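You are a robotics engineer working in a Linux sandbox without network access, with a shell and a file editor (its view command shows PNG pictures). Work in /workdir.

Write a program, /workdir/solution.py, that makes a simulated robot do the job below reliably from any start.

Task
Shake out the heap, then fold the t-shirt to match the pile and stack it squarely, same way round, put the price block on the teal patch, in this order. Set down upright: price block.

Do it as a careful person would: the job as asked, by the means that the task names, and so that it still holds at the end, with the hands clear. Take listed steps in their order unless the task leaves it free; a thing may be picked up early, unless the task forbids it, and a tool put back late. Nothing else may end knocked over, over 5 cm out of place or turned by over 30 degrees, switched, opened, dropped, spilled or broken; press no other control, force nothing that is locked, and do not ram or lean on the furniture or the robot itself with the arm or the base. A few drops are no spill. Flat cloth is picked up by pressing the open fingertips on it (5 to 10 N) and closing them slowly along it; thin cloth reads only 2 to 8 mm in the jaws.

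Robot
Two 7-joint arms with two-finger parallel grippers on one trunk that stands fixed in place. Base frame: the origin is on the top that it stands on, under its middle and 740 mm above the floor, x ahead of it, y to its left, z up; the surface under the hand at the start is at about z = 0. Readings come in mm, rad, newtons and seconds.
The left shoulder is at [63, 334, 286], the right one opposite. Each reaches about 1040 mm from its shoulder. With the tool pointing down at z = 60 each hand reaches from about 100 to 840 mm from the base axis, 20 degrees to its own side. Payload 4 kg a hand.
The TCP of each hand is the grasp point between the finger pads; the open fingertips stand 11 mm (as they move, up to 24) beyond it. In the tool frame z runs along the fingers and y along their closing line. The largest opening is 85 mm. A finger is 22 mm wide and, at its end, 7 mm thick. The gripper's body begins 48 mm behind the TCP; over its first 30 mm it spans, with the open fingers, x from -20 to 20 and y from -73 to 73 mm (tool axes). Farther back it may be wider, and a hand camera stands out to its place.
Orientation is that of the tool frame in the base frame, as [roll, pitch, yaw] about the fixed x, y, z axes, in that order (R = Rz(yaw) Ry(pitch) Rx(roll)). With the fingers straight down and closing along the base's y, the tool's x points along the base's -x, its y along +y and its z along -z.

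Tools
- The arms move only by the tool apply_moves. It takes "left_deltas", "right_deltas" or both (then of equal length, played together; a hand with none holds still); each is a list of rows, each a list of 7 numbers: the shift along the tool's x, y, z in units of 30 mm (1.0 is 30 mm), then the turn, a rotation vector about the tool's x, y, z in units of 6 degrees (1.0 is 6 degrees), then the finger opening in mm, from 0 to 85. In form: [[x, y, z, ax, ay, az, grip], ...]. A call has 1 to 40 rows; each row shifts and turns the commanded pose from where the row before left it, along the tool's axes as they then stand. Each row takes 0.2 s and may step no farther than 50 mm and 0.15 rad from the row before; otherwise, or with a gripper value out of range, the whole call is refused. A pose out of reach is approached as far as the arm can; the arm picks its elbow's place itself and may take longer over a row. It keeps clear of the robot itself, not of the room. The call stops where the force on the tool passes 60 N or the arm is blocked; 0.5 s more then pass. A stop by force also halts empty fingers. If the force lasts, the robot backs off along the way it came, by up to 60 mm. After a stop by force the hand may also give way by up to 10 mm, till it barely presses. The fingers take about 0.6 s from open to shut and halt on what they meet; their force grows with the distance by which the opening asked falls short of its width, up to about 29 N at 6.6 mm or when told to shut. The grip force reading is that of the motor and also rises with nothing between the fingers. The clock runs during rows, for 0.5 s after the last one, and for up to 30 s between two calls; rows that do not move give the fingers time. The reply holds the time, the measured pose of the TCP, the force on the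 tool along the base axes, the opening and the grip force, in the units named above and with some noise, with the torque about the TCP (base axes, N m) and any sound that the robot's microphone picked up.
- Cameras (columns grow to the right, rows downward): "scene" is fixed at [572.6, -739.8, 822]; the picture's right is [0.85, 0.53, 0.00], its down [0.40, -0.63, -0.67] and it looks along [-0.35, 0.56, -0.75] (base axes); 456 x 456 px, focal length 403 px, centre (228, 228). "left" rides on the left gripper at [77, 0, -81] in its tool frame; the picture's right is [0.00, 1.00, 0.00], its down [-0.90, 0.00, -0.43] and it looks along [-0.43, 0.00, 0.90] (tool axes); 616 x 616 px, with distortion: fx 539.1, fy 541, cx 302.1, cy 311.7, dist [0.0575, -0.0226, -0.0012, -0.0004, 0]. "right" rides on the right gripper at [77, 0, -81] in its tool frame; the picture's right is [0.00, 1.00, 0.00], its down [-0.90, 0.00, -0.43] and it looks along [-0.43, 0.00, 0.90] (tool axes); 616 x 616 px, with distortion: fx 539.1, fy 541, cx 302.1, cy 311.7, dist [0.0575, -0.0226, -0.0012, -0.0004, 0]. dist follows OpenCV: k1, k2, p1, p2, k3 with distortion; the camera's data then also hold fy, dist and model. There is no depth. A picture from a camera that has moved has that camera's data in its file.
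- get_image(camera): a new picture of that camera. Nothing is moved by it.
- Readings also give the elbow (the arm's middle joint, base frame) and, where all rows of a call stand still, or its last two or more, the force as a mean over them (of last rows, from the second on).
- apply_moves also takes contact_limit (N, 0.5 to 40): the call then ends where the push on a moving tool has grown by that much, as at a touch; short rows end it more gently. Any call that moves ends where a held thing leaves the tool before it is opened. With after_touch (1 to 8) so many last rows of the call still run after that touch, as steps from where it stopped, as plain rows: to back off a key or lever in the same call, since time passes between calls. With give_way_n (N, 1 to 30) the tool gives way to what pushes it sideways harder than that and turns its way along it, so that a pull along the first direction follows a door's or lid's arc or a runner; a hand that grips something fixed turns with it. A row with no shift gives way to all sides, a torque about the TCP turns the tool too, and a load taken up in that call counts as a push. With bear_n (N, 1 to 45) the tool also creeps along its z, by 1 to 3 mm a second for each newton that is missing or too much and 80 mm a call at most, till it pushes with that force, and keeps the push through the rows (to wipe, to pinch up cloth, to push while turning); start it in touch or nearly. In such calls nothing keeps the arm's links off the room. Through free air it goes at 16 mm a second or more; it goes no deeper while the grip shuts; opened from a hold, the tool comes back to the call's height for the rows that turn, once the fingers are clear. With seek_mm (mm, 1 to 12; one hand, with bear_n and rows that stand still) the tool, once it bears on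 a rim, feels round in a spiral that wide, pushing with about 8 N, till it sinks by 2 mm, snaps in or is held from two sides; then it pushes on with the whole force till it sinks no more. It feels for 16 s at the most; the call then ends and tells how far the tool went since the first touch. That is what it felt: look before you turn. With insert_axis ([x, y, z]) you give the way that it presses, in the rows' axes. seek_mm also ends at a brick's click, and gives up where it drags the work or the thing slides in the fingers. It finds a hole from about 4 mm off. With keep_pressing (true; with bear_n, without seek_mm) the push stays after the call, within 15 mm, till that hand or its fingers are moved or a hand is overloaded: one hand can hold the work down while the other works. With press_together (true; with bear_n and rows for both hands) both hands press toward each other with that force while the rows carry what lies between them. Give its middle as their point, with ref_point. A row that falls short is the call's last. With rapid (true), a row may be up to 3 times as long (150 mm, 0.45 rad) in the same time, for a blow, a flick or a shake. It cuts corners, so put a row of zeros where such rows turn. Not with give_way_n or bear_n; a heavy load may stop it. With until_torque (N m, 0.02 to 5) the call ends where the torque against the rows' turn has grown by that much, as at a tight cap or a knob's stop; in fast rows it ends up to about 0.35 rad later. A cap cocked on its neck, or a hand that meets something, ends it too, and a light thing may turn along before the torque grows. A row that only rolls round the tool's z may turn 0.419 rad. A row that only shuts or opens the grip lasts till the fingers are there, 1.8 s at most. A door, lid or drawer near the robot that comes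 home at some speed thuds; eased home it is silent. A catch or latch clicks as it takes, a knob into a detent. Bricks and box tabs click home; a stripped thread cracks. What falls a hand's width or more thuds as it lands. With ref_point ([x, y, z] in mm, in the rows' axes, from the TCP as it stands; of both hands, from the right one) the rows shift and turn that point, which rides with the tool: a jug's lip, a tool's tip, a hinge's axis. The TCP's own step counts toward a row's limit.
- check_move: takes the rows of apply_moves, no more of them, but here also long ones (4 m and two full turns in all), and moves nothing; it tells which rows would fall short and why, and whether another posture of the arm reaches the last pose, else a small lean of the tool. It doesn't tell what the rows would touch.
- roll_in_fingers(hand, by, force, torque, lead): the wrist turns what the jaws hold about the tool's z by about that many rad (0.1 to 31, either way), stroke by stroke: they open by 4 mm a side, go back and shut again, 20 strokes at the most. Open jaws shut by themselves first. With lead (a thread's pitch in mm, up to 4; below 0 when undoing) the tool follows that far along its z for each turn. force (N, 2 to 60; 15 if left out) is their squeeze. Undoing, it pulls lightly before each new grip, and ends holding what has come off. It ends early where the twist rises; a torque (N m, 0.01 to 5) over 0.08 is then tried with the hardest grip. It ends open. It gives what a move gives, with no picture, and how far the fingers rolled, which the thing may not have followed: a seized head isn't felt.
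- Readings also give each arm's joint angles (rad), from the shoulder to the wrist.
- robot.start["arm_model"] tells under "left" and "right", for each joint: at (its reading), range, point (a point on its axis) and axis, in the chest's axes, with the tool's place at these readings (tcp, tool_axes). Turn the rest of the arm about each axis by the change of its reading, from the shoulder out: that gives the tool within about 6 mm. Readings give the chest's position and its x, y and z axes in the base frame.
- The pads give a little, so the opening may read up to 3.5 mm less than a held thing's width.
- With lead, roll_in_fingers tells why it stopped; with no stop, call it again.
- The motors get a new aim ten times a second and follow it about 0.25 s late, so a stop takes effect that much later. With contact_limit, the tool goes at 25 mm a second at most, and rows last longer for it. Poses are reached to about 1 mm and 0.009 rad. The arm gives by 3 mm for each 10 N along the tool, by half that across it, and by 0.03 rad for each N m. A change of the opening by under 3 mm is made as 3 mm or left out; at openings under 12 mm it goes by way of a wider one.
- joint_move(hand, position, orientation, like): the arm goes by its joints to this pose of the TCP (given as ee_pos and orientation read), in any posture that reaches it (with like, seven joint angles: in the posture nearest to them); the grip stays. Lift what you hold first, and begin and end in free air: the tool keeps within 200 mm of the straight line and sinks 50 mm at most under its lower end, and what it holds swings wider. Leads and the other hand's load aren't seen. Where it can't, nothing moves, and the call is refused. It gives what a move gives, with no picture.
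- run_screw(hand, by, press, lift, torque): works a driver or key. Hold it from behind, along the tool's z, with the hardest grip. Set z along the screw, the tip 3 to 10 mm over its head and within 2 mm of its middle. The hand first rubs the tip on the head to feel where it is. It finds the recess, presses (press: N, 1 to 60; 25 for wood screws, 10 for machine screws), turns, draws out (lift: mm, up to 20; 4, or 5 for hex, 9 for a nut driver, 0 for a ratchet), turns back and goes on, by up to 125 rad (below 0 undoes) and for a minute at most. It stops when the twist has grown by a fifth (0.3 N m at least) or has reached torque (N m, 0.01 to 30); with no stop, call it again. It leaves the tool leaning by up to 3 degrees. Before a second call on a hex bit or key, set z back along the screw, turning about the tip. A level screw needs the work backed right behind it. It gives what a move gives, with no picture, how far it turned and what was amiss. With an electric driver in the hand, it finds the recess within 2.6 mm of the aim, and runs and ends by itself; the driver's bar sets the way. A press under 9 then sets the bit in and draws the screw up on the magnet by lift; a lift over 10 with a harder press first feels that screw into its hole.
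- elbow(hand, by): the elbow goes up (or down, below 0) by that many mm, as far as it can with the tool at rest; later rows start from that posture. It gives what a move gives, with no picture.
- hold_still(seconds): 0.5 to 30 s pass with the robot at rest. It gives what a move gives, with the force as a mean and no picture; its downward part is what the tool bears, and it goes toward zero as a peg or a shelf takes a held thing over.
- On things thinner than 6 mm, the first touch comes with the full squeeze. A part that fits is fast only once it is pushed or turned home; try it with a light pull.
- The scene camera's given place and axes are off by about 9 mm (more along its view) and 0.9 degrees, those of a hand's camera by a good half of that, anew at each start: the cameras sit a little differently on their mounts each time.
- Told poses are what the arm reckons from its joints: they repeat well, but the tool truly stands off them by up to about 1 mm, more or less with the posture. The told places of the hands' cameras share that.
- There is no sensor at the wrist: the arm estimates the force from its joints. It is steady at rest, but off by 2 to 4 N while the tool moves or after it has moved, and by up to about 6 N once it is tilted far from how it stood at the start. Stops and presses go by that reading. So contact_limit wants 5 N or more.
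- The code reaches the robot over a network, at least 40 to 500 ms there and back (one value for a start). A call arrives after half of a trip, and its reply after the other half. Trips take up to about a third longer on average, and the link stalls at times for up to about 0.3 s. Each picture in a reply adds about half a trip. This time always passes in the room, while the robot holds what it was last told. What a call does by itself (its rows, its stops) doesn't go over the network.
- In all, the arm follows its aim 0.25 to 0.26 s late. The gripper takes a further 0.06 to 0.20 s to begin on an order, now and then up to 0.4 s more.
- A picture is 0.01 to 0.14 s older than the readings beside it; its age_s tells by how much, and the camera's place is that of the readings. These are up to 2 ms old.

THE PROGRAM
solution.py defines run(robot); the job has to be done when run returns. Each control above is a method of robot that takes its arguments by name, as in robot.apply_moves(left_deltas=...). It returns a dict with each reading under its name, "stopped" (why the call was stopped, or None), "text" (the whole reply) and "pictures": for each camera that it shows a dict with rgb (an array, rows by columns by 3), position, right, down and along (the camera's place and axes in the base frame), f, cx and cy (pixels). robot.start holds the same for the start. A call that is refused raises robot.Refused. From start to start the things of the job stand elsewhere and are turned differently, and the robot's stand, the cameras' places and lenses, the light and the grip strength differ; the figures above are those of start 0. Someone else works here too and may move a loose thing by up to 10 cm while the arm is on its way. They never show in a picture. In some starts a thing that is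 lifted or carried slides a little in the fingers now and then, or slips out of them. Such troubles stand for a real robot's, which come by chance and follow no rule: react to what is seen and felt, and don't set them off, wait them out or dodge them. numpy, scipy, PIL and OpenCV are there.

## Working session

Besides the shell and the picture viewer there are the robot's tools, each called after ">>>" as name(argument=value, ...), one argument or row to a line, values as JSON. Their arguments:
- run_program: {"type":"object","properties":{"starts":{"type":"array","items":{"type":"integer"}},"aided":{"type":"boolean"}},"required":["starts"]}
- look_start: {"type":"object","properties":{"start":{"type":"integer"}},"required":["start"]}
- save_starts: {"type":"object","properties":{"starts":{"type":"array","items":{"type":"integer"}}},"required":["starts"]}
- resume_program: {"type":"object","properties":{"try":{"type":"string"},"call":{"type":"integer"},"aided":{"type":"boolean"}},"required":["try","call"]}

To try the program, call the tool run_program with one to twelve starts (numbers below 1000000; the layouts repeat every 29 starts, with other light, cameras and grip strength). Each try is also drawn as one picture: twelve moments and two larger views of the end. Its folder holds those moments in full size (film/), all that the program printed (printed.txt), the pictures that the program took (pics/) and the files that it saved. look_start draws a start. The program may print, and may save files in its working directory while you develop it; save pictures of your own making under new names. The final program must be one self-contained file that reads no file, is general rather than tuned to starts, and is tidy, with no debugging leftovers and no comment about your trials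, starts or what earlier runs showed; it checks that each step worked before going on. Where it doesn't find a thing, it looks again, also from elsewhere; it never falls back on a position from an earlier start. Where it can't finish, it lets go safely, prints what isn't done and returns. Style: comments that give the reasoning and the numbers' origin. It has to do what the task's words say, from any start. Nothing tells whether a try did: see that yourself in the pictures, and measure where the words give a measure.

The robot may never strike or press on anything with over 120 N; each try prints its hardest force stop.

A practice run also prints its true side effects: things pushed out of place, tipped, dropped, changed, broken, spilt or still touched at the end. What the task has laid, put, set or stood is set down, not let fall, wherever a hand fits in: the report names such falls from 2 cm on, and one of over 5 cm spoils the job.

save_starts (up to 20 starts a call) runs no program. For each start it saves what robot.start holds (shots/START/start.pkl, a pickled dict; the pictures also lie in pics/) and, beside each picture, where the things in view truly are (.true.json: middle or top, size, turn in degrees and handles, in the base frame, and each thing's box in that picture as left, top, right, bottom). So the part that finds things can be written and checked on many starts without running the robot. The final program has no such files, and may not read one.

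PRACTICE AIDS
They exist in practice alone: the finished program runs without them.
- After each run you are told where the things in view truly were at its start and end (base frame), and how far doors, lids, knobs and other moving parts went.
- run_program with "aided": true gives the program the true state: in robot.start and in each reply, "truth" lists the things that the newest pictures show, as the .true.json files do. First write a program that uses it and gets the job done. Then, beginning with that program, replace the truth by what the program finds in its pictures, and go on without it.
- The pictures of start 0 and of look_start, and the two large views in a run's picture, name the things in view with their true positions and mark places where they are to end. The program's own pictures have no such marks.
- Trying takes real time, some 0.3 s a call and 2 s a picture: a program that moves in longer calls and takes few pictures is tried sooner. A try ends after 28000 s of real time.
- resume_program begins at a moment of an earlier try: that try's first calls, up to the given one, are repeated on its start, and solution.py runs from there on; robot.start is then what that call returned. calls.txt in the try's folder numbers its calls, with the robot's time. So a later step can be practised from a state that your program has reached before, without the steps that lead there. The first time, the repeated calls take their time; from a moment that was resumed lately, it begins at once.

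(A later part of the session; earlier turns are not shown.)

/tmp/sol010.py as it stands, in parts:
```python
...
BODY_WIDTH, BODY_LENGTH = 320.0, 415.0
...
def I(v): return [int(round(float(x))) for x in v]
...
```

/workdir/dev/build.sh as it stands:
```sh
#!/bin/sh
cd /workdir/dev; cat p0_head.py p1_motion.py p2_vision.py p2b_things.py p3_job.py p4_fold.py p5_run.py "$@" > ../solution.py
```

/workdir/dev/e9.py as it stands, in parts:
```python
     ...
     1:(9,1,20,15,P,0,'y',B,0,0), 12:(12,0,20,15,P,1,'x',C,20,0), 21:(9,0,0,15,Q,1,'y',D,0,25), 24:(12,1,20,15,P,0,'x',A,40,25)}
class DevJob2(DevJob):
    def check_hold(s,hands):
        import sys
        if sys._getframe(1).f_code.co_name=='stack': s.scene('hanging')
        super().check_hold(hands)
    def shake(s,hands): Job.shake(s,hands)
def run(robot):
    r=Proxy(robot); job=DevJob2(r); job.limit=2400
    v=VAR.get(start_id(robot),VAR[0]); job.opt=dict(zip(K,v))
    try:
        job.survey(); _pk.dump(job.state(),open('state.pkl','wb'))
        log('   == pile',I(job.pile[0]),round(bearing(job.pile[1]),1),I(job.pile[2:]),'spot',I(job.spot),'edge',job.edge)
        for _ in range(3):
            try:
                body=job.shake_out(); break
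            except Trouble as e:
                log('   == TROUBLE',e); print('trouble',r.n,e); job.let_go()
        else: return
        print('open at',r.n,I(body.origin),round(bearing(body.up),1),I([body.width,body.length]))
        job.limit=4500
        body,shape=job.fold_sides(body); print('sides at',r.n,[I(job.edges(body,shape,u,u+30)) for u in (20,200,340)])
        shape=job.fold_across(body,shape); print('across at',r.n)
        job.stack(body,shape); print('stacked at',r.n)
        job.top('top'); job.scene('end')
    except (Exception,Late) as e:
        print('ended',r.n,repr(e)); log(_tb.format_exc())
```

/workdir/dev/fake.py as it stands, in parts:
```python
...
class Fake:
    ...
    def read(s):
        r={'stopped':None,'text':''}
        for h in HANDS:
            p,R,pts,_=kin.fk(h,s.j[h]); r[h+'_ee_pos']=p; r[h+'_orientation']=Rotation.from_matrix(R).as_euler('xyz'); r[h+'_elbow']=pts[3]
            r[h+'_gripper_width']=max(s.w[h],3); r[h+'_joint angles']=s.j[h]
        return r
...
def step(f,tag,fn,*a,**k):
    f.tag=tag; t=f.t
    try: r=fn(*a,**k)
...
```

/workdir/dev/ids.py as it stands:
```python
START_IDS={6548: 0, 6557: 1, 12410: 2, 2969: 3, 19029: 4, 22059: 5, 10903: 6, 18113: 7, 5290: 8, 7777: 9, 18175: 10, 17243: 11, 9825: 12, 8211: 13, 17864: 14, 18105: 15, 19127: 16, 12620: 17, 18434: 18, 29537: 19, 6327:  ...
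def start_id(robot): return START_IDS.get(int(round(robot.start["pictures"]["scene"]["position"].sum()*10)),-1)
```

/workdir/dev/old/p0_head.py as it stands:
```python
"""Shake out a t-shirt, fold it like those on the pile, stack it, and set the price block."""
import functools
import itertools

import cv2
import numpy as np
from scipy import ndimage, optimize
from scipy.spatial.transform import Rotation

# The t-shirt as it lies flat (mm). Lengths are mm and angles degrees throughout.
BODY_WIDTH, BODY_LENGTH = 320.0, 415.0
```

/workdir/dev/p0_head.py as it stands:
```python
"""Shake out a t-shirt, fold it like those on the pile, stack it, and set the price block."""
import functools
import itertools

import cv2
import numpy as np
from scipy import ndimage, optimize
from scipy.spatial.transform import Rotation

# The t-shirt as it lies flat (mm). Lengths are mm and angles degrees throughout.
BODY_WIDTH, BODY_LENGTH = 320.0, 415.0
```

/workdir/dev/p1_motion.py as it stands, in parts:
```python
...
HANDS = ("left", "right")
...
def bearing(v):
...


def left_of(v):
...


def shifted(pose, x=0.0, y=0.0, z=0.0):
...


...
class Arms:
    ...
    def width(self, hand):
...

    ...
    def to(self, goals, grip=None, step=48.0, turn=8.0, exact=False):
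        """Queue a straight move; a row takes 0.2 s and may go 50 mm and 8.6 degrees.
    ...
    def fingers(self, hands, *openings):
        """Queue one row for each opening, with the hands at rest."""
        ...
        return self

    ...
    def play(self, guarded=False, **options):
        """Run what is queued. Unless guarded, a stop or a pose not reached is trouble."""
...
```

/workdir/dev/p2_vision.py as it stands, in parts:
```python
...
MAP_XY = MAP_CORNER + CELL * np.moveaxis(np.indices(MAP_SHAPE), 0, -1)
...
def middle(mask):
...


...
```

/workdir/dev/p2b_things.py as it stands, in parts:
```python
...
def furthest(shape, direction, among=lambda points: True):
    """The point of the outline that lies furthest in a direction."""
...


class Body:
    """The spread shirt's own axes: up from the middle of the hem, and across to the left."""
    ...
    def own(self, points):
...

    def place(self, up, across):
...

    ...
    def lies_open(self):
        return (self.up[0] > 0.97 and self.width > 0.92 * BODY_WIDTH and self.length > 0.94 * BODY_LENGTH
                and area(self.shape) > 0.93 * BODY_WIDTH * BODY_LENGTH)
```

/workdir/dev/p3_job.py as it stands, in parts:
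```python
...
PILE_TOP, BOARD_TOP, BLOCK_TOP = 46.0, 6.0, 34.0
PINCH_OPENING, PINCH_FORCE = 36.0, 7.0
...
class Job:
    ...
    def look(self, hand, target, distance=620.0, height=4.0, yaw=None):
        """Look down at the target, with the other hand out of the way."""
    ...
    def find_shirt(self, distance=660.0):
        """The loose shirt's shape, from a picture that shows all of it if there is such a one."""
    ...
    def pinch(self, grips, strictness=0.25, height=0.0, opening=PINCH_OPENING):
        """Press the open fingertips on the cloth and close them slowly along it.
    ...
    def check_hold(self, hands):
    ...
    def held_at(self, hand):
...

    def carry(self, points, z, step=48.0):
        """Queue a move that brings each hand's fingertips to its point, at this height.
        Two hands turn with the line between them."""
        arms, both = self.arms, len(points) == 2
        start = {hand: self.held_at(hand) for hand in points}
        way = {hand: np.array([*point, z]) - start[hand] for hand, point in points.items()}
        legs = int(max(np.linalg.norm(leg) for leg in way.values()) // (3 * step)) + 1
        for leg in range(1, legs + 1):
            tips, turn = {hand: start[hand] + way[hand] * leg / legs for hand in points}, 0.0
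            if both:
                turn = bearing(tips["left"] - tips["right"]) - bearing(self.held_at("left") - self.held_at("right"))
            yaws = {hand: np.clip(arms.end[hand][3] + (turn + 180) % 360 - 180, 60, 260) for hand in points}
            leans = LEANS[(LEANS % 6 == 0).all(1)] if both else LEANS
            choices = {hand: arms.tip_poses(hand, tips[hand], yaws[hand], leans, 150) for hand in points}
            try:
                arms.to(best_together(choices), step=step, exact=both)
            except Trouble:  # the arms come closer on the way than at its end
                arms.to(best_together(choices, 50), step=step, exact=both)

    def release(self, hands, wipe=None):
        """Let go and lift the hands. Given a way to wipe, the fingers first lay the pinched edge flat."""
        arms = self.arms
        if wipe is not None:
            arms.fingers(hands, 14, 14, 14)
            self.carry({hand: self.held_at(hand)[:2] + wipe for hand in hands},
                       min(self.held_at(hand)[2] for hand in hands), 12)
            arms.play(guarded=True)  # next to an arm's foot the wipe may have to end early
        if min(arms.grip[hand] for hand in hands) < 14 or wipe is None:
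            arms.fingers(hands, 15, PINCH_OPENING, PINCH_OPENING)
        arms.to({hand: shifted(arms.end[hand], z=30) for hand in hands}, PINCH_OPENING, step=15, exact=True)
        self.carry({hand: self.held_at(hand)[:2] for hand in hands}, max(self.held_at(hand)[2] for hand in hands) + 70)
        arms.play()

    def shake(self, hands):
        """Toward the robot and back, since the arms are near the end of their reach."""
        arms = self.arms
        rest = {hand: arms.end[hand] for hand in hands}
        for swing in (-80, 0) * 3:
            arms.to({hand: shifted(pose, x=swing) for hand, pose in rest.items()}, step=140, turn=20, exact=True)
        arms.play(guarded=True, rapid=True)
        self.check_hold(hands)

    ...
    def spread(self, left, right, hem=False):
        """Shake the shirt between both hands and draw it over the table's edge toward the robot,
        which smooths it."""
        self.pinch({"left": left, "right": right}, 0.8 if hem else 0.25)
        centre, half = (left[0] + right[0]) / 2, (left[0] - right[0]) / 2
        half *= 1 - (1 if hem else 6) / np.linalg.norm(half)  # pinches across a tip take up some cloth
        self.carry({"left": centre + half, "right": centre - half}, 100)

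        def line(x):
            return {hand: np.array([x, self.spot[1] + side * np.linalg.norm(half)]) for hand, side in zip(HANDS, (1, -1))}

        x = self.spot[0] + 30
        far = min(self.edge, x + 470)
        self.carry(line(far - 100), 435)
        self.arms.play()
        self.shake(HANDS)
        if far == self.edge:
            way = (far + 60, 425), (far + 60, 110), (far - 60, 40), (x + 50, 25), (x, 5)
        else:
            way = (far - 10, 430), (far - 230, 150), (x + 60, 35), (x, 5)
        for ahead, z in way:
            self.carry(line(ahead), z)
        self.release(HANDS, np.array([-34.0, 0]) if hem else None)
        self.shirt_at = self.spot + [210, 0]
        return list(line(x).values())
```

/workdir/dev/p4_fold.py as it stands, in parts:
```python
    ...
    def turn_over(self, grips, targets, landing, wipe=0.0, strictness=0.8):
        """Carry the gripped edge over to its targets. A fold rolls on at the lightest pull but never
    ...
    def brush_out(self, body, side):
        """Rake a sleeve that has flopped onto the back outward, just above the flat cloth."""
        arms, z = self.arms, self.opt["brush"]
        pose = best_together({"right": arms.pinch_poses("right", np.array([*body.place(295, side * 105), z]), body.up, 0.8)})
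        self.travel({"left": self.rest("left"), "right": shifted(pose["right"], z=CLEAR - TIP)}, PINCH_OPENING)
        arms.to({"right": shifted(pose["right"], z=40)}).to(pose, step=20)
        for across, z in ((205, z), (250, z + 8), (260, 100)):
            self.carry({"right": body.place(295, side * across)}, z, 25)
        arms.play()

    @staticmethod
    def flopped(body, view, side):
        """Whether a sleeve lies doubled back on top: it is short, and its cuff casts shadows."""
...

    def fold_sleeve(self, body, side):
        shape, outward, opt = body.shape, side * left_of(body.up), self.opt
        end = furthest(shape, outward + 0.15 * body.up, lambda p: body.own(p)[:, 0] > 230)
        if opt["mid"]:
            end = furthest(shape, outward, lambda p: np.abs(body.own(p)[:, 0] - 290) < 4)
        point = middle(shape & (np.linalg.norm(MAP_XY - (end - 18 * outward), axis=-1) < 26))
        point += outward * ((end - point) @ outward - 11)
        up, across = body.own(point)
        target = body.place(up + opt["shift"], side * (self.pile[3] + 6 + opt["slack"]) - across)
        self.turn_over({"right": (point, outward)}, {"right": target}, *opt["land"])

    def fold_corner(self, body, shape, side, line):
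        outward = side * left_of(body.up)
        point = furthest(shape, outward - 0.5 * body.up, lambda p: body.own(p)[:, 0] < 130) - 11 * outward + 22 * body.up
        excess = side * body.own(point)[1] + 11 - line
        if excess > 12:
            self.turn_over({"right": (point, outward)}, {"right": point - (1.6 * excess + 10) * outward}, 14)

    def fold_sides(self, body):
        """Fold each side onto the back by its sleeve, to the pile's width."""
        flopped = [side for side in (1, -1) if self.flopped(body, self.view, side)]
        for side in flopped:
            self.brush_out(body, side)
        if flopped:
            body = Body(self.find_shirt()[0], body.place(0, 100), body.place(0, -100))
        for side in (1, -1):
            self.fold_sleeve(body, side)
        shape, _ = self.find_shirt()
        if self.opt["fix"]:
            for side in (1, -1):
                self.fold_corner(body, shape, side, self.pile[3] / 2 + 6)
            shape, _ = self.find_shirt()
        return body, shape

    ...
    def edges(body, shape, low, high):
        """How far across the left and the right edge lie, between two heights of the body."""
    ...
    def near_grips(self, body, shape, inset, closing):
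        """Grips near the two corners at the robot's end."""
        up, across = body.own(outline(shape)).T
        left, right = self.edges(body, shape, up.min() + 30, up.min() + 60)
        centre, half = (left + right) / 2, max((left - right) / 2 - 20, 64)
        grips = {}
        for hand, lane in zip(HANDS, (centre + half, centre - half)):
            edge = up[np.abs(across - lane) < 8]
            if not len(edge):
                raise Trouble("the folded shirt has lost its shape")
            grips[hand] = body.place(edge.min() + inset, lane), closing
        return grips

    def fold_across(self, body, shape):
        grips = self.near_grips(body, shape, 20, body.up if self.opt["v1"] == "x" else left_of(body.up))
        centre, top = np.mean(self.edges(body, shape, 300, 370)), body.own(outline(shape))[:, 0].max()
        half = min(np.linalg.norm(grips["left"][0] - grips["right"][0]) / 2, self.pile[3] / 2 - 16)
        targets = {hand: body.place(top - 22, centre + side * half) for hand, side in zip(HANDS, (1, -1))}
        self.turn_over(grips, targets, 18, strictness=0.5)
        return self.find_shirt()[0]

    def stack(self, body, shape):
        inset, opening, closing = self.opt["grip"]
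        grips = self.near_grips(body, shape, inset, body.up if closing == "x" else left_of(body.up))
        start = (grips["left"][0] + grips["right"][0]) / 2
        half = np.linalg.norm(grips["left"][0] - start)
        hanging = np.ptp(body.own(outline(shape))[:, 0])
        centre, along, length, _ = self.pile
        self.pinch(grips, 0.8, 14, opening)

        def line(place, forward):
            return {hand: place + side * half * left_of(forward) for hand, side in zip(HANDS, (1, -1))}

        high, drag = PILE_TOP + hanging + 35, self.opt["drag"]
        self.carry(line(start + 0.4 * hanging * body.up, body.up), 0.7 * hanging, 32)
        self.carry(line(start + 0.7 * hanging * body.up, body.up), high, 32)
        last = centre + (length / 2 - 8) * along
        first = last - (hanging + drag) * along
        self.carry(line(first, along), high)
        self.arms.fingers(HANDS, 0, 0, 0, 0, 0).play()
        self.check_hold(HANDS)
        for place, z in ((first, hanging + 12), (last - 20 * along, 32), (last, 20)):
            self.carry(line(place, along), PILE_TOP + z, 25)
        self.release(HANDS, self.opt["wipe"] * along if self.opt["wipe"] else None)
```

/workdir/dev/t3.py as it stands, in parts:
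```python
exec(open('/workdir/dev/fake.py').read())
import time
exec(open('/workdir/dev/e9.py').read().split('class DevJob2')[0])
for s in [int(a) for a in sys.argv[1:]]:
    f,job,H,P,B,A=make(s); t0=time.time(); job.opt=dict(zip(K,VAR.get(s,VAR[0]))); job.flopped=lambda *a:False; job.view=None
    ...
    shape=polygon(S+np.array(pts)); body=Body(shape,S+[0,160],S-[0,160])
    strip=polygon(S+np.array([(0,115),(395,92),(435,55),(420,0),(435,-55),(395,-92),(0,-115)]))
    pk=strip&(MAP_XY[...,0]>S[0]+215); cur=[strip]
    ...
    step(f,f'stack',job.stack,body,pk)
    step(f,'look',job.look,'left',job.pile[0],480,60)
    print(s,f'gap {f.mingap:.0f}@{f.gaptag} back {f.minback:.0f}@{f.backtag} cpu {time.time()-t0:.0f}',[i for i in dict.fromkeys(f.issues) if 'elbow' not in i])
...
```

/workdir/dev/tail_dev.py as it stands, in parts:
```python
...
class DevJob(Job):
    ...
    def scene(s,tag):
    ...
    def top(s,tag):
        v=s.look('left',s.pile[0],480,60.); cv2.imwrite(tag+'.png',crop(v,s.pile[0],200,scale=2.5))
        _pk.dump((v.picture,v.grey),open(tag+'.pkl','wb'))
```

View /workdir/tmp/m.png

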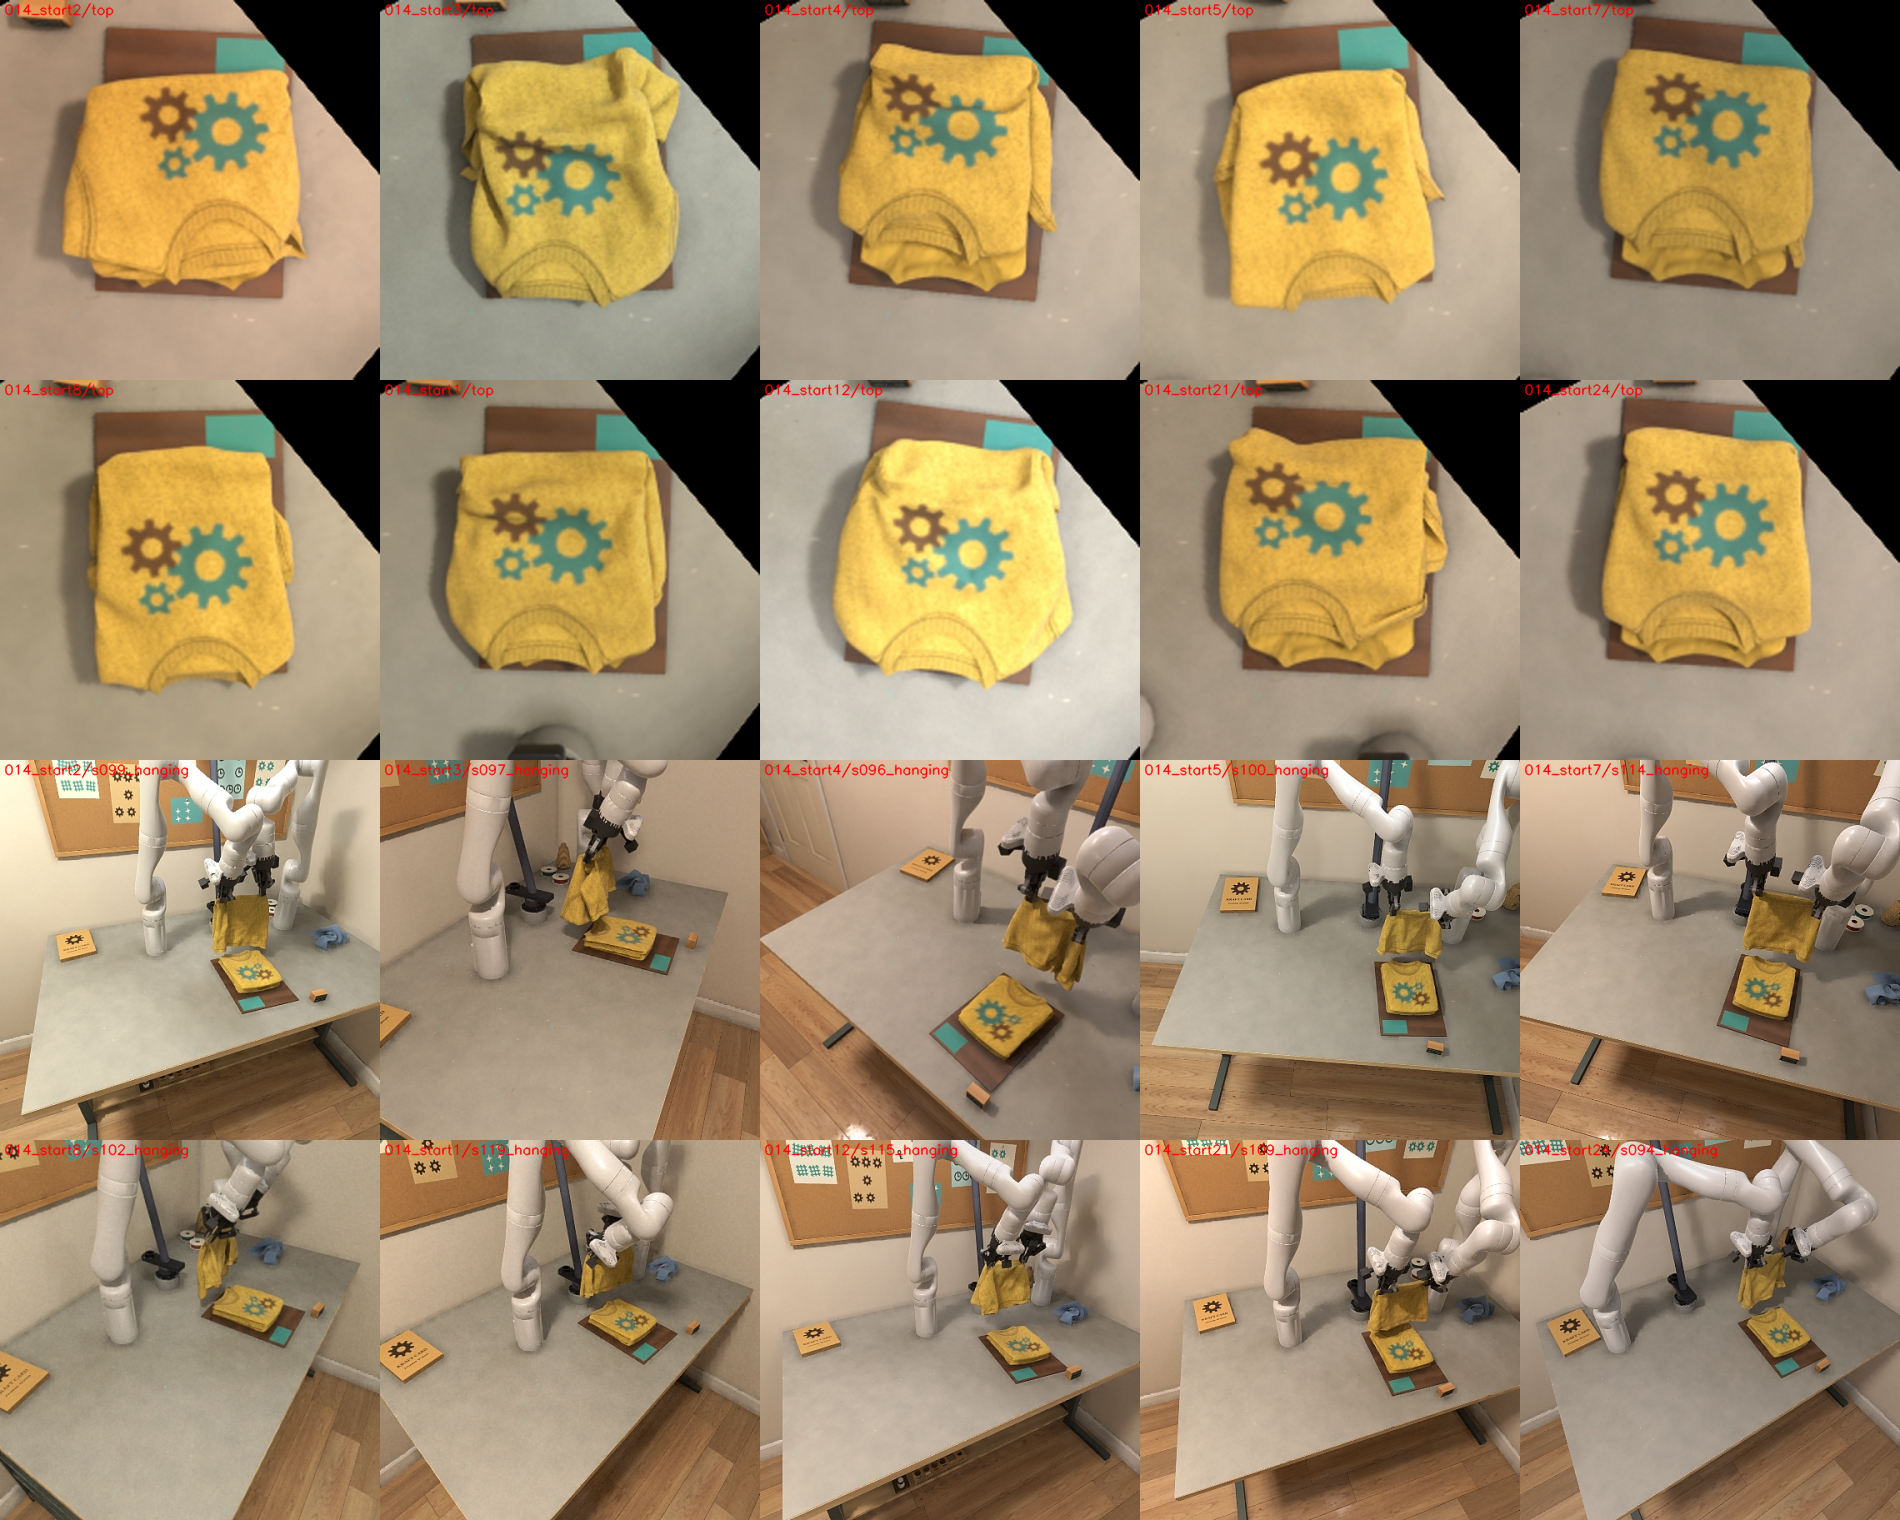

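```bash
cd /workdir; python3 - <<'E'
import glob,cv2,numpy as np
rows=[]
for s in (0,2,3,4,5,7,8,11,1,12,21,24):
    fs=sorted(glob.glob(f'runs/014_start{s}/v[0-9]*.png')); fs=fs[-4:]
    r=[]
    for f in fs:
        im=cv2.imread(f)[45:-45,45:-45]; im=cv2.resize(im,(236,236),interpolation=cv2.INTER_AREA); cv2.putText(im,f'{s} {f[-7:-4]}',(3,13),0,0.45,(255,0,0),1,cv2.LINE_AA); r.append(im)
    rows.append(np.hstack(r))
cv2.imwrite('tmp/m.png',np.hstack([np.vstack(rows[:6]),np.vstack(rows[6:])]))
E
for s in 2 3 4 5 7 8 11 1 12 21 24; do echo -n "$s: "; grep 'bear_n' runs/014_start$s/log.txt | tail -n 4 | grep -o 'w=[0-9.]*' | tr '\n' ' '; grep -h 'call<stack' runs/014_start$s/log.txt | grep -o 'w=[0-9.]*' | tr '\n' ' '; grep -h ' top ' runs/014_start$s/log.txt | tail -n 5 | grep -o 'top.*' | tr '\n' ' '; echo; done; grep -h 'out of reach' runs/014_start*/log.txt | cut -c1-260
```

```text
2: w=2.6 w=3.6 w=6.3 w=5.9 w=4.3 w=8.2 w=2.3 w=7.6 top 43.0 top 43.0 top 299.0 top 75.0 top 75.0 
3: w=4.4 w=4.4 w=5.3 w=2.9 w=7.3 w=3.5 w=6.8 w=3.5 top 31.0 top 60.0 top 313.0 top 92.0 top 92.0 
4: w=3.2 w=3.6 w=4.0 w=2.4 w=8.0 w=8.4 w=7.2 w=7.2 top 32.0 top 60.0 top 322.0 top 88.0 top 88.0 
5: w=4.0 w=3.1 w=4.0 w=2.9 w=4.0 w=6.8 w=3.6 w=6.5 top 34.0 top 61.0 top 287.0 top 83.0 top 83.0 
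7: w=4.3 w=2.0 w=4.3 w=5.0 w=7.6 w=6.9 w=6.3 w=6.3 top 50.0 top 50.0 top 318.0 top 80.0 top 80.0 
8: w=5.2 w=4.8 w=2.4 w=4.8 w=7.6 w=6.8 w=6.4 w=6.4 top 36.0 top 59.0 top 301.0 top 83.0 top 83.0 
11: w=3.9 w=3.5 w=3.1 w=2.7 w=3.9 w=0.0 top 34.0 top 34.0 top 22.0 top 17.0 top 33.0 
1: w=4.0 w=3.6 w=4.0 w=2.9 w=6.8 w=7.9 w=4.7 w=7.2 top 34.0 top 58.0 top 317.0 top 83.0 top 83.0 
12: w=2.1 w=1.5 w=3.9 w=3.9 w=4.8 w=3.6 w=4.5 w=3.6 top 36.0 top 58.0 top 325.0 top 92.0 top 92.0 
21: w=6.1 w=4.1 w=4.4 w=4.8 w=8.5 w=8.2 w=7.5 w=7.1 top 34.0 top 34.0 top 278.0 top 82.0 top 82.0 
24: w=3.2 w=3.2 w=2.9 w=3.5 w=7.5 w=6.4 w=6.7 w=4.1 top 34.0 top 67.0 top 305.0 top 89.0 top 89.0 
```

View /workdir/tmp/m.png

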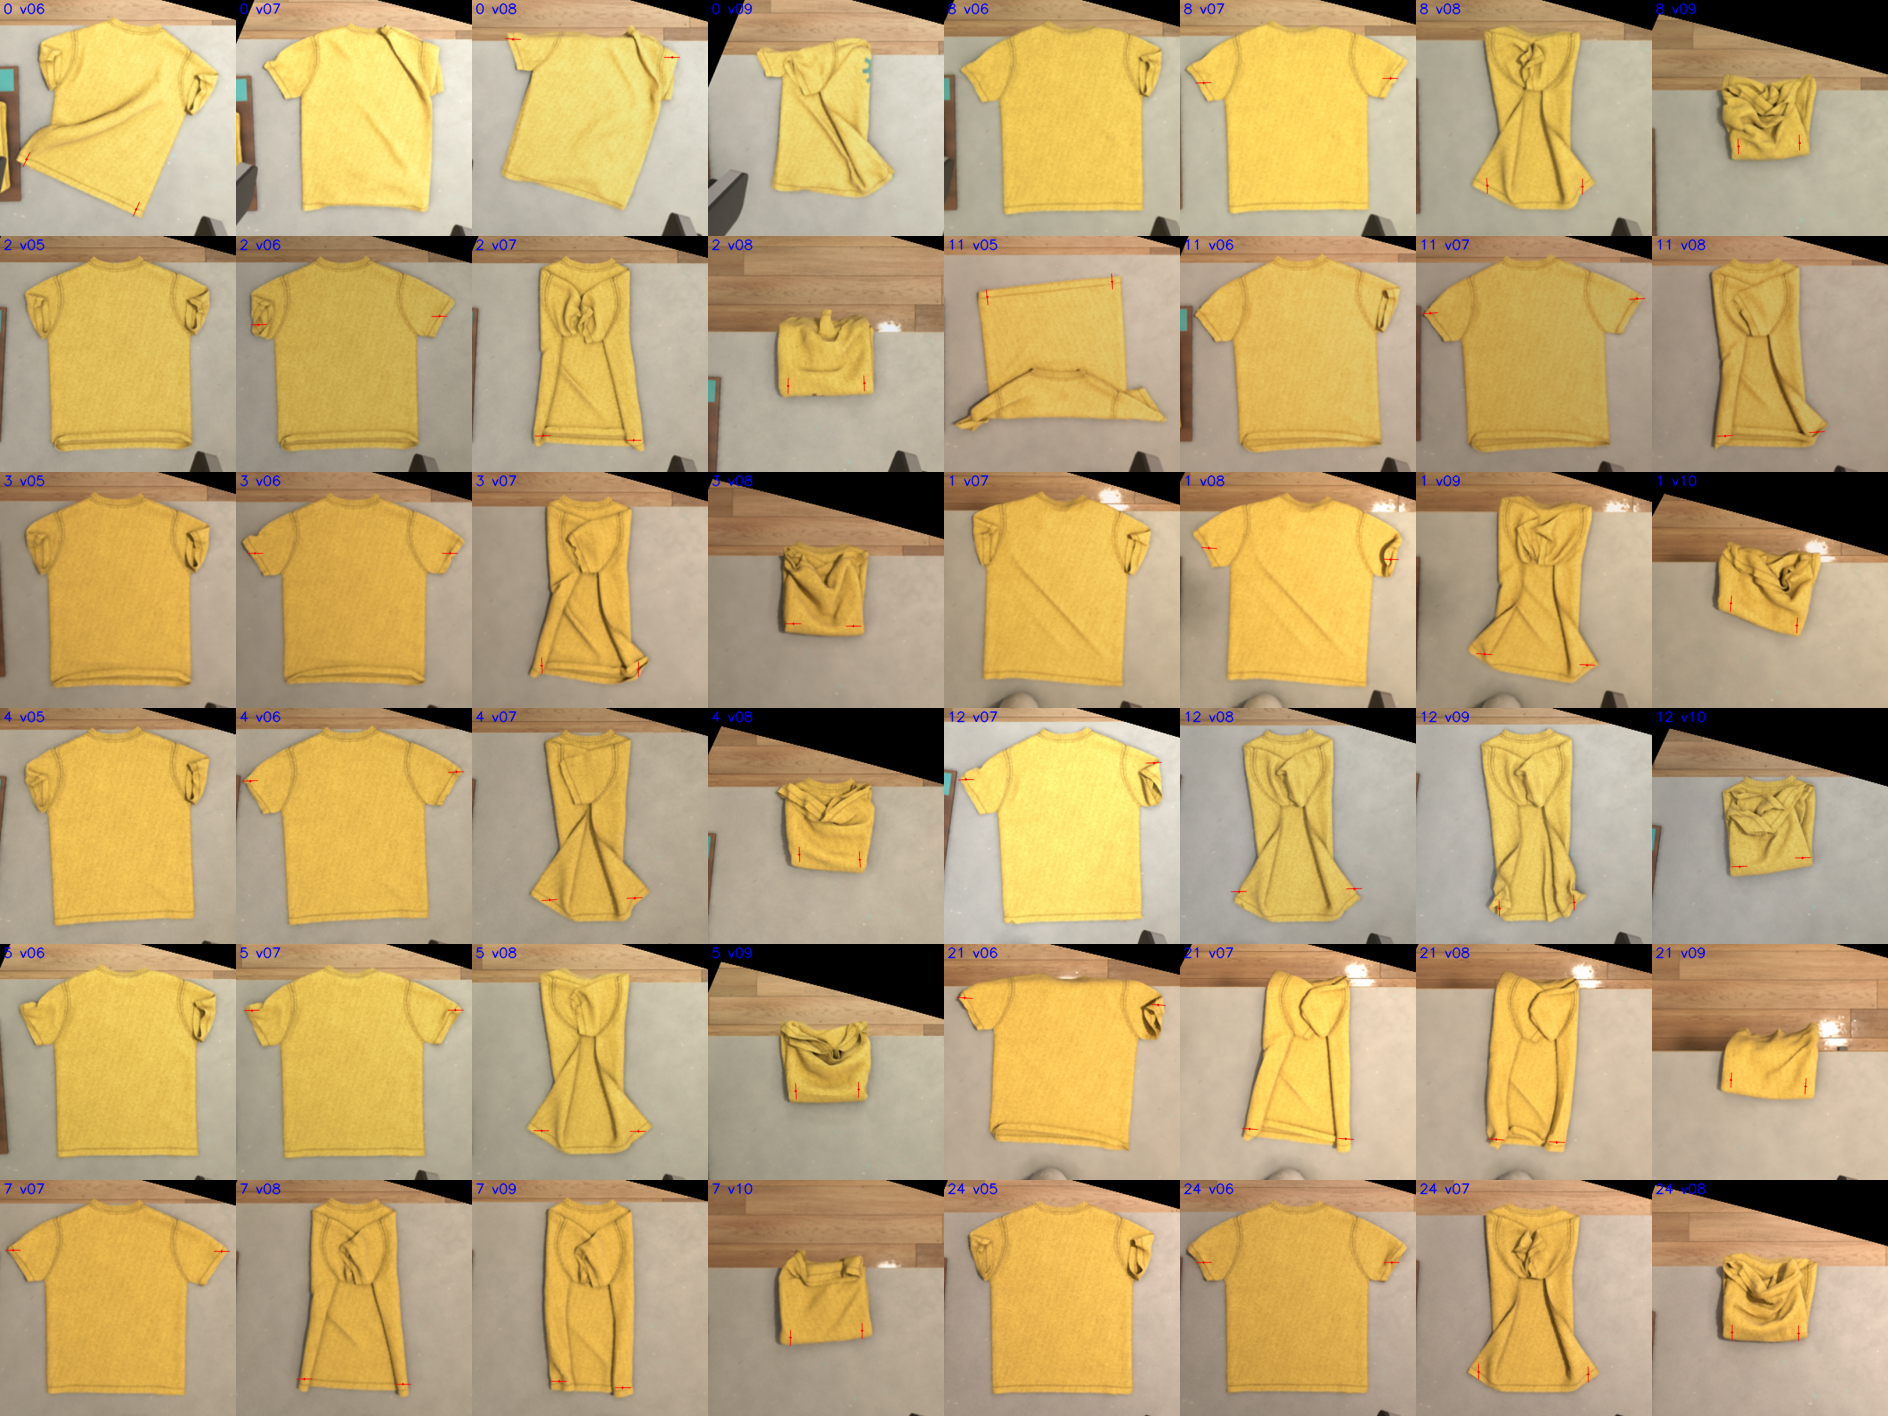

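```bash
cd /workdir; python3 dev/sheet.py 014 260 7 0:0,7 1:0,7; sed -n '/== v04/,/== v08/p' runs/014_start0/log.txt | grep -v 'travel\|get_image' | cut -c1-200
```

```text
   == v04 area 83824 at [388, -260] whole True
   == pinch {'left': ([243, -28], [-165]), 'right': ([528, -389], [51])}
#61 [ 853s t=170.5] call<pinch 5   L[243, -28, 28, 108, 0, 0] f[0, -1, 1] w=35.5 e616 R[528, -389, 28, 140, 0, 0] f[0, -1, 2] w=35.8 e590
#62 [ 941s t=178.2] call<pinch 5 {'bear_n': 7.0}  L[242, -29, 24, 108, 0, 0] f[-1, -1, 7] w=4.8 e615 R[528, -389, 26, 140, 0, 0] f[0, -1, 8] w=3.8 e589
#63 [1003s t=183.1] call<spread 15   L[520, -37, 456, 69, 12, -6] f[0, -1, 0] w=4.8 e639 R[521, -490, 456, 102, 6, 0] f[0, -1, 0] w=3.8 e673
#64 [1043s t=186.9] call<shake 6 {'rapid': True}  L[520, -37, 457, 69, 12, -6] f[0, 1, -1] w=4.8 e639 R[522, -489, 456, 102, 6, 0] f[-1, -1, 0] w=3.8 e673
#65 [1130s t=195.4] call<release 31   L[246, -41, 129, 70, 0, 0] f[0, 0, 0] w=35.8 e659 R[246, -490, 130, 102, 0, 6] f[0, -1, 1] w=35.8 e697
       [[568, -408, 2], [539, -81, 9], [240, -43, 9], [247, -496, 12]] neck [358, -258, 6] open 0.72 top 32.0
   == v05 area 104832 at [391, -267] whole True
   == pinch {'left': ([527, -100], [-176]), 'right': ([555, -388], [-176])}
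#69 [1161s t=208.4] call<pinch 5   L[526, -101, 28, 92, 0, 0] f[0, 0, 1] w=35.5 e493 R[554, -388, 27, 92, 0, 0] f[0, -1, 2] w=36.5 e581
#70 [1274s t=216.8] call<pinch 5 {'bear_n': 7.0}  L[527, -103, 26, 92, 0, 0] f[-2, 0, 8] w=3.8 e491 R[555, -389, 26, 92, 0, 0] f[-1, -1, 7] w=3.5 e580
#71 [1320s t=220.4] call<spread 12   L[518, -111, 457, 86, 12, -18] f[0, 0, -1] w=3.5 e638 R[523, -408, 456, 87, 0, 0] f[1, -1, 0] w=3.5 e669
#72 [1357s t=224.2] call<shake 6 {'rapid': True}  L[517, -112, 457, 86, 12, -18] f[-1, 0, 0] w=3.5 e639 R[523, -408, 455, 86, 0, 0] f[-2, -1, 1] w=3.5 e670
#73 [1443s t=232.3] call<release 30   L[212, -120, 28, 86, 0, 0] f[0, -1, 0] w=14.4 e587 R[220, -408, 32, 86, -18, 0] f[1, 0, 2] w=14.4 e636
#74 [1462s t=234.3] call<release 5   L[212, -120, 133, 86, 0, 0] f[0, 0, -1] w=36.5 e633 R[219, -408, 136, 86, -18, 0] f[0, -1, 2] w=36.5 e695
       [[183, -270, 3], [317, 16, 13], [561, -68, 23], [504, -405, 16]] neck [624, -253, 2] open 0.86 top 44.0
       [[183, -270, 3], [317, 16, 13], [561, -68, 23], [504, -405, 16]] neck [624, -253, 2] open 0.86 top 44.0
   == v06 area 126416 at [413, -214] whole True
   == pinch {'left': ([316, -6], [-25]), 'right': ([202, -257], [-25])}
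#80 [1504s t=249.4] call<raise_elbows elbow {'hand': 'left', 'by': 55.562165095557475}  L[315, -4, 126, 244, 0, 0] f[0, 0, -1] w=35.5 e652 R[209, -251, 126, 244, -9, -18] f[1, -2, 2] w=35.8 e689
#81 [1510s t=251.3] call<pinch 5   L[315, -6, 29, 244, 0, 0] f[1, 1, 3] w=35.8 e605 R[206, -249, 30, 244, -9, -18] f[0, -1, 1] w=35.8 e630
#82 [1595s t=258.5] call<pinch 5 {'bear_n': 7.0}  L[315, -7, 30, 244, 0, 0] f[0, 0, 7] w=2.9 e606 R[206, -251, 28, 244, -9, -18] f[1, 0, 7] w=3.2 e631
#83 [1644s t=263.3] call<spread 15   L[516, -120, 459, 260, 18, -12] f[0, 0, -1] w=2.9 e629 R[523, -399, 456, 260, 0, 0] f[-1, -1, 1] w=2.9 e667
#84 [1673s t=266.9] call<shake 6 {'rapid': True}  L[516, -121, 459, 260, 18, -12] f[0, 0, -1] w=2.9 e627 R[523, -399, 458, 260, 0, 0] f[0, 0, 1] w=2.9 e669
#85 [1758s t=275.2] call<release 30   L[215, -127, 28, 260, -6, 0] f[1, 0, 0] w=13.4 e573 R[219, -400, 30, 260, -18, 0] f[0, -1, 2] w=14.1 e635
#86 [1765s t=277.0] call<release 4   L[216, -127, 134, 260, -6, 0] f[0, 0, 0] w=35.5 e621 R[220, -399, 135, 260, -18, 0] f[0, -1, -2] w=35.8 e693
       [[248, -391, 2], [237, -103, 2], [573, -29, 15], [598, -401, 7]] neck [651, -266, -12] open 0.86 top 27.0
   == v07 area 128420 at [444, -220] whole True
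#90 [1811s t=291.1] call<brush_out 14   R[536, -511, 124, 92, 0, 0] f[-1, -1, 0] w=36.5 e620
       [[246, -413, 2], [314, -156, 7], [645, -171, -16], [586, -533, 7]] neck [642, -422, -38] open 0.81 top 29.0
       [[246, -413, 2], [314, -156, 7], [645, -171, -16], [586, -533, 7]] neck [642, -422, -38] open 0.81 top 29.0
   == v08 area 117896 at [448, -350] whole True
```

View /workdir/tmp/m.png

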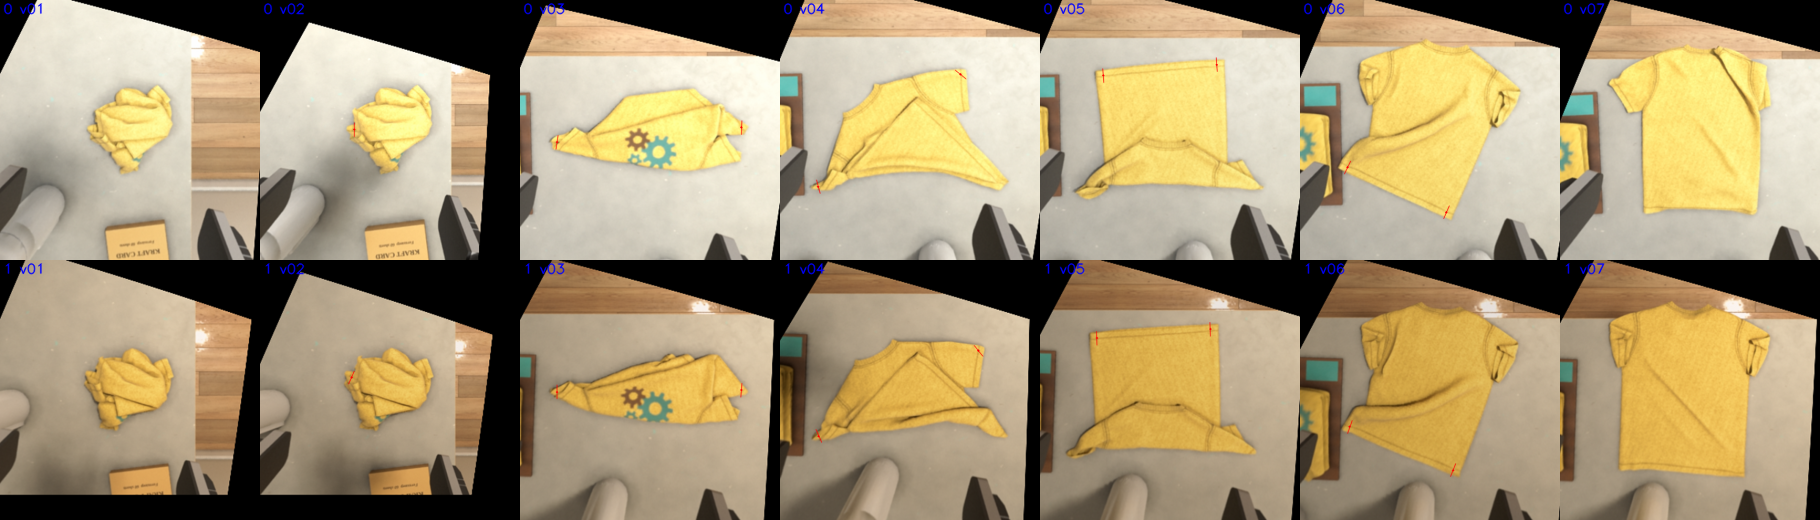

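```bash
cd /workdir; python3 - <<'E'
def sub(p,a,b,n=1):
    s=open(p).read(); assert a in s,(p,a); open(p,'w').write(s.replace(a,b) if n==0 else s.replace(a,b,n))
j='dev/p3_job.py'; f='dev/p4_fold.py'
s=open(j).read()
old=s[s.index("    def release(self"):s.index("    def shake(self")]
new='''    def release(self, hands, wipe=None):
        """Let go and lift the hands. Given a way to wipe, the fingers first lay the pinched edge flat;
        they then stay narrow, as opening would poke a finger into the hem."""
        arms = self.arms
        if wipe is not None:
            arms.fingers(hands, 14, 14, 14)
            self.carry({hand: self.held_at(hand)[:2] + wipe for hand in hands},
                       min(self.held_at(hand)[2] for hand in hands), 12)
            arms.play(guarded=True)  # next to an arm's foot the wipe may have to end early
        if wipe is None or min(arms.grip[hand] for hand in hands) < 14:
            arms.fingers(hands, 15, PINCH_OPENING, PINCH_OPENING)
        arms.to({hand: shifted(arms.end[hand], z=30) for hand in hands}, step=15, exact=True)
        self.carry({hand: self.held_at(hand)[:2] for hand in hands}, max(self.held_at(hand)[2] for hand in hands) + 70)
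        arms.play()

'''
sub(j,old,new)
sub(j,"np.array([-34.0, 0])","np.array([-38.0, 0])")
sub(j,"x = self.spot[0] + 30","x = self.spot[0] + 26")
sub(j,"def carry(self, points, z, step=48.0):","def carry(self, points, z, step=48.0, twist=0.0):")
sub(j,"yaws = {hand: np.clip(arms.end[hand][3] + (turn + 180) % 360 - 180, 60, 260) for hand in points}",
      "yaws = {hand: np.clip(arms.end[hand][3] + (turn + 180) % 360 - 180 + twist / legs * (1 if hand == 'left' else -1), 55, 290) for hand in points}")
sub('dev/p2b_things.py',"self.width > 0.92 * BODY_WIDTH and self.length > 0.94 * BODY_LENGTH","self.width > 0.96 * BODY_WIDTH and self.length > 0.98 * BODY_LENGTH")
s=open(f).read()
sub(f,s[s.index("    def fold_sleeve"):s.index("    @staticmethod\n    def edges")],'''    def fold_sleeve(self, body, side):
        shape, outward, opt = body.shape, side * left_of(body.up), self.opt
        end = furthest(shape, outward + 0.15 * body.up, lambda p: body.own(p)[:, 0] > 230)
        point = middle(shape & (np.linalg.norm(MAP_XY - (end - 18 * outward), axis=-1) < 26))
        point += outward * ((end - point) @ outward - 11)
        up, across = body.own(point)
        target = body.place(up + opt["shift"], side * (self.pile[3] + 6 + opt["slack"]) - across)
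        self.turn_over({"right": (point, outward)}, {"right": target}, *((12, 20) if side == 1 else opt["land"]))

    def fold_corner(self, body, shape, side, line):
        outward = side * left_of(body.up)
        point = furthest(shape, outward - 0.5 * body.up, lambda p: body.own(p)[:, 0] < 130) - 11 * outward + 22 * body.up
        excess = side * (body.own(point)[1] - line) + 11
        if excess > 10:
            self.turn_over({"right": (point, outward)}, {"right": point - (1.6 * excess + 10) * outward}, 14)

    def fold_sides(self, body):
        """Fold each side onto the back by its sleeve, to the pile's width."""
        for _ in range(2):
            flopped = [side for side in (1, -1) if self.flopped(body, self.view, side)]
            for side in flopped:
                self.brush_out(body, side)
            if flopped:
                body = Body(self.find_shirt()[0], body.place(0, 100), body.place(0, -100))
        for side in (1, -1):
            self.fold_sleeve(body, side)
        shape, _ = self.find_shirt()
        print('sleeves', [I(self.edges(body,shape,u,u+30)) for u in (20,200,340)])
        for side in (1, -1):
            self.fold_corner(body, shape, side, side * self.opt["hem"])
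        return body, self.find_shirt()[0]

''')
s=open(f).read()
sub(f,s[s.index("    def fold_across"):],'''    def fold_across(self, body, shape):
        grips = self.near_grips(body, shape, 22, left_of(body.up))
        centre = np.mean(self.edges(body, shape, 300, 370))
        half = np.linalg.norm(grips["left"][0] - grips["right"][0]) / 2
        targets = {hand: body.place(self.opt["top"], centre + side * half) for hand, side in zip(HANDS, (1, -1))}
        self.turn_over(grips, targets, 18, strictness=0.5)
        return self.find_shirt()[0]

    def stack(self, body, shape):
        inset, opening = self.opt["grip"]
        grips = self.near_grips(body, shape, inset, body.up)
        self.pinch(grips, 0.8, 14, opening)
        self.lay_on_pile(grips, body.up, body.up, self.opt["twist"][0])

    def restack(self, half):
        centre, along, length, _ = self.pile
        grips = {hand: (centre + (length / 2 - 20) * along + side * half * left_of(along), along) for hand, side in zip(HANDS, (1, -1))}
        self.pinch(grips, 0.8, PILE_TOP + 14, 50)
        self.lay_on_pile(grips, along, -along, self.opt["twist"][1])

    def lay_on_pile(self, grips, forward, trailing, twist):
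        start = (grips["left"][0] + grips["right"][0]) / 2
        self.half = half = np.linalg.norm(grips["left"][0] - start)
        centre, along, length, _ = self.pile
        hanging, z = 220, self.held_at("left")[2]

        def line(place, forward):
            return {hand: place + side * (half + self.opt["taut"]) * left_of(forward) for hand, side in zip(HANDS, (1, -1))}

        high = PILE_TOP + hanging + 45
        self.carry(line(start + 0.4 * hanging * trailing, forward), z + 0.65 * hanging, 32, twist)
        self.carry(line(start + 0.7 * hanging * trailing, forward), high, 32)
        last = centre + (length / 2 - 6) * along
        first = last - (hanging + 15) * along
        self.carry(line(first, along), high)
        self.arms.fingers(HANDS, 0, 0, 0, 0, 0).play()
        self.check_hold(HANDS)
        self.carry(line(first, along), PILE_TOP + hanging + 12, 25)
        self.carry(line(last - 110 * along, along), PILE_TOP + 115, 25)
        self.carry(line(last - 20 * along, along), PILE_TOP + 32, 25, -twist)
        self.carry(line(last, along), PILE_TOP + 18, 25)
        self.release(HANDS)
''')
sub(f,'arms, z = self.arms, self.opt["brush"]','arms, z = self.arms, 7.5')
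sub(f,"max((left - right) / 2 - 20, 64)","max((left - right) / 2 - 19, 62)")
s=open('dev/e9.py').read()
s='''K='shift slack land hem top grip twist taut'.split()
A,E=(14,50),(18,60)
P,Q=(14,0),(24,20)
VAR={0:(0,0,P,80,405,A,(0,25),0), 2:(-12,0,Q,72,405,E,(25,0),3), 3:(0,-14,Q,80,390,A,(-25,0),3), 4:(-12,-14,P,72,390,A,(0,-25),0),
     5:(0,-14,P,72,405,E,(25,-25),0), 7:(-12,0,Q,80,390,A,(-25,25),0), 8:(0,0,Q,72,390,E,(0,25),3), 11:(-12,-14,P,80,405,A,(25,0),3),
     1:(0,-14,Q,72,405,A,(0,-25),3), 12:(0,0,P,72,390,A,(25,0),0), 21:(-12,0,P,80,390,E,(-25,0),0), 24:(-12,-14,Q,80,405,E,(0,25),0)}
'''+s[s.index('class DevJob2'):]
s=s.replace("=='stack'","=='lay_on_pile'").replace("job.top('top'); job.scene('end')","job.top('top'); job.scene('end'); job.restack(job.half); job.top('top2'); job.scene('end2')")
s=s.replace("print('open at',r.n,I(body.origin),round(bearing(body.up),1),I([body.width,body.length]))","print('open',r.n,I([body.width,body.length]))")
s=s.replace("; print('across at',r.n)","").replace("; print('stacked at',r.n)","")
open('dev/e10.py','w').write(s)
sub('dev/t3.py','e9.py','e10.py')
sub('dev/t3.py',"import time\n","import time\ndef I(v): return [int(round(float(x))) for x in v]\n")
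sub('dev/t3.py',"(0,115),(395,92),(435,55),(420,0),(435,-55),(395,-92),(0,-115)]","(0,80),(395,88),(435,55),(420,0),(435,-55),(395,-88),(0,-80)]")
sub('dev/t3.py',"    step(f,'look',job.look,'left',job.pile[0],480,60)","    step(f,'look',job.look,'left',job.pile[0],480,60); step(f,'restack',job.restack,66)")
sub('dev/tail_dev.py',"""_pk.dump((v.picture,v.grey),open(tag+'.pkl','wb'))""","""_pk.dump((v.picture,v.grey),open(tag+'.pkl','wb'))
        v=s.look('right',s.pile[0],480,60.); _pk.dump((v.picture,v.grey),open(tag+'r.pkl','wb'))""")
E
(timeout 550 python3 dev/t3.py 0 2 3 4 5 7 > /tmp/o1.txt 2>&1 &  timeout 550 python3 dev/t3.py 8 11 1 12 21 24 > /tmp/o2.txt 2>&1; wait); cat /tmp/o1.txt /tmp/o2.txt | grep -v sleeves
```

```text
0 gap 25@restack back 4@hem cpu 14 []
2 gap 24@hem back 6@call cpu 13 []
3 gap 24@restack back 4@hem cpu 11 []
4 gap 24@stack back 5@call cpu 13 []
5 gap 26@across back 2@look cpu 12 []
7 gap 26@across back 6@call cpu 14 []
look4 look1 cone20 look3 pair24 look4 pair221 look4 hem26 look4 brush6 brush6 sides32 across18 stack22 look4 restack20
8 gap 25@stack back 3@hem cpu 13 []
11 gap 26@across back 5@call cpu 13 []
1 gap 23@hem back -58@look cpu 13 ['hem:postl4', 'hem:postl-19', 'hem:postl-20', 'hem:postl-25', 'hem:postl-29', 'hem:postl-21', 'hem:postl-14', 'hem:postl-17', 'hem:postl-22', 'look:postl-3', 'across:postl7']
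12 gap 25@across back 6@call cpu 13 []
21 gap 26@across back -19@look cpu 14 ['stack:TROUBLE the arms would meet']
24 gap 26@across back 8@look cpu 14 []
look3 look1 cone19 look3 pair23 look4 pair221 look5 hem24 look4 brush8 brush6 sides34 across17 stack22 look4 restack20
```

```bash
cd /workdir; sed -i 's/21:(-12,0,P,80,390,E,(-25,0),0)/21:(-12,0,P,80,390,E,(0,-25),0)/; s/4:(-12,-14,P,72,390,A,(0,-25),0)/4:(-12,-14,P,72,390,A,(-25,0),0)/' dev/e10.py; dev/build.sh tail_log.py ids.py tail_dev.py e10.py
```

```text
(no output)
```

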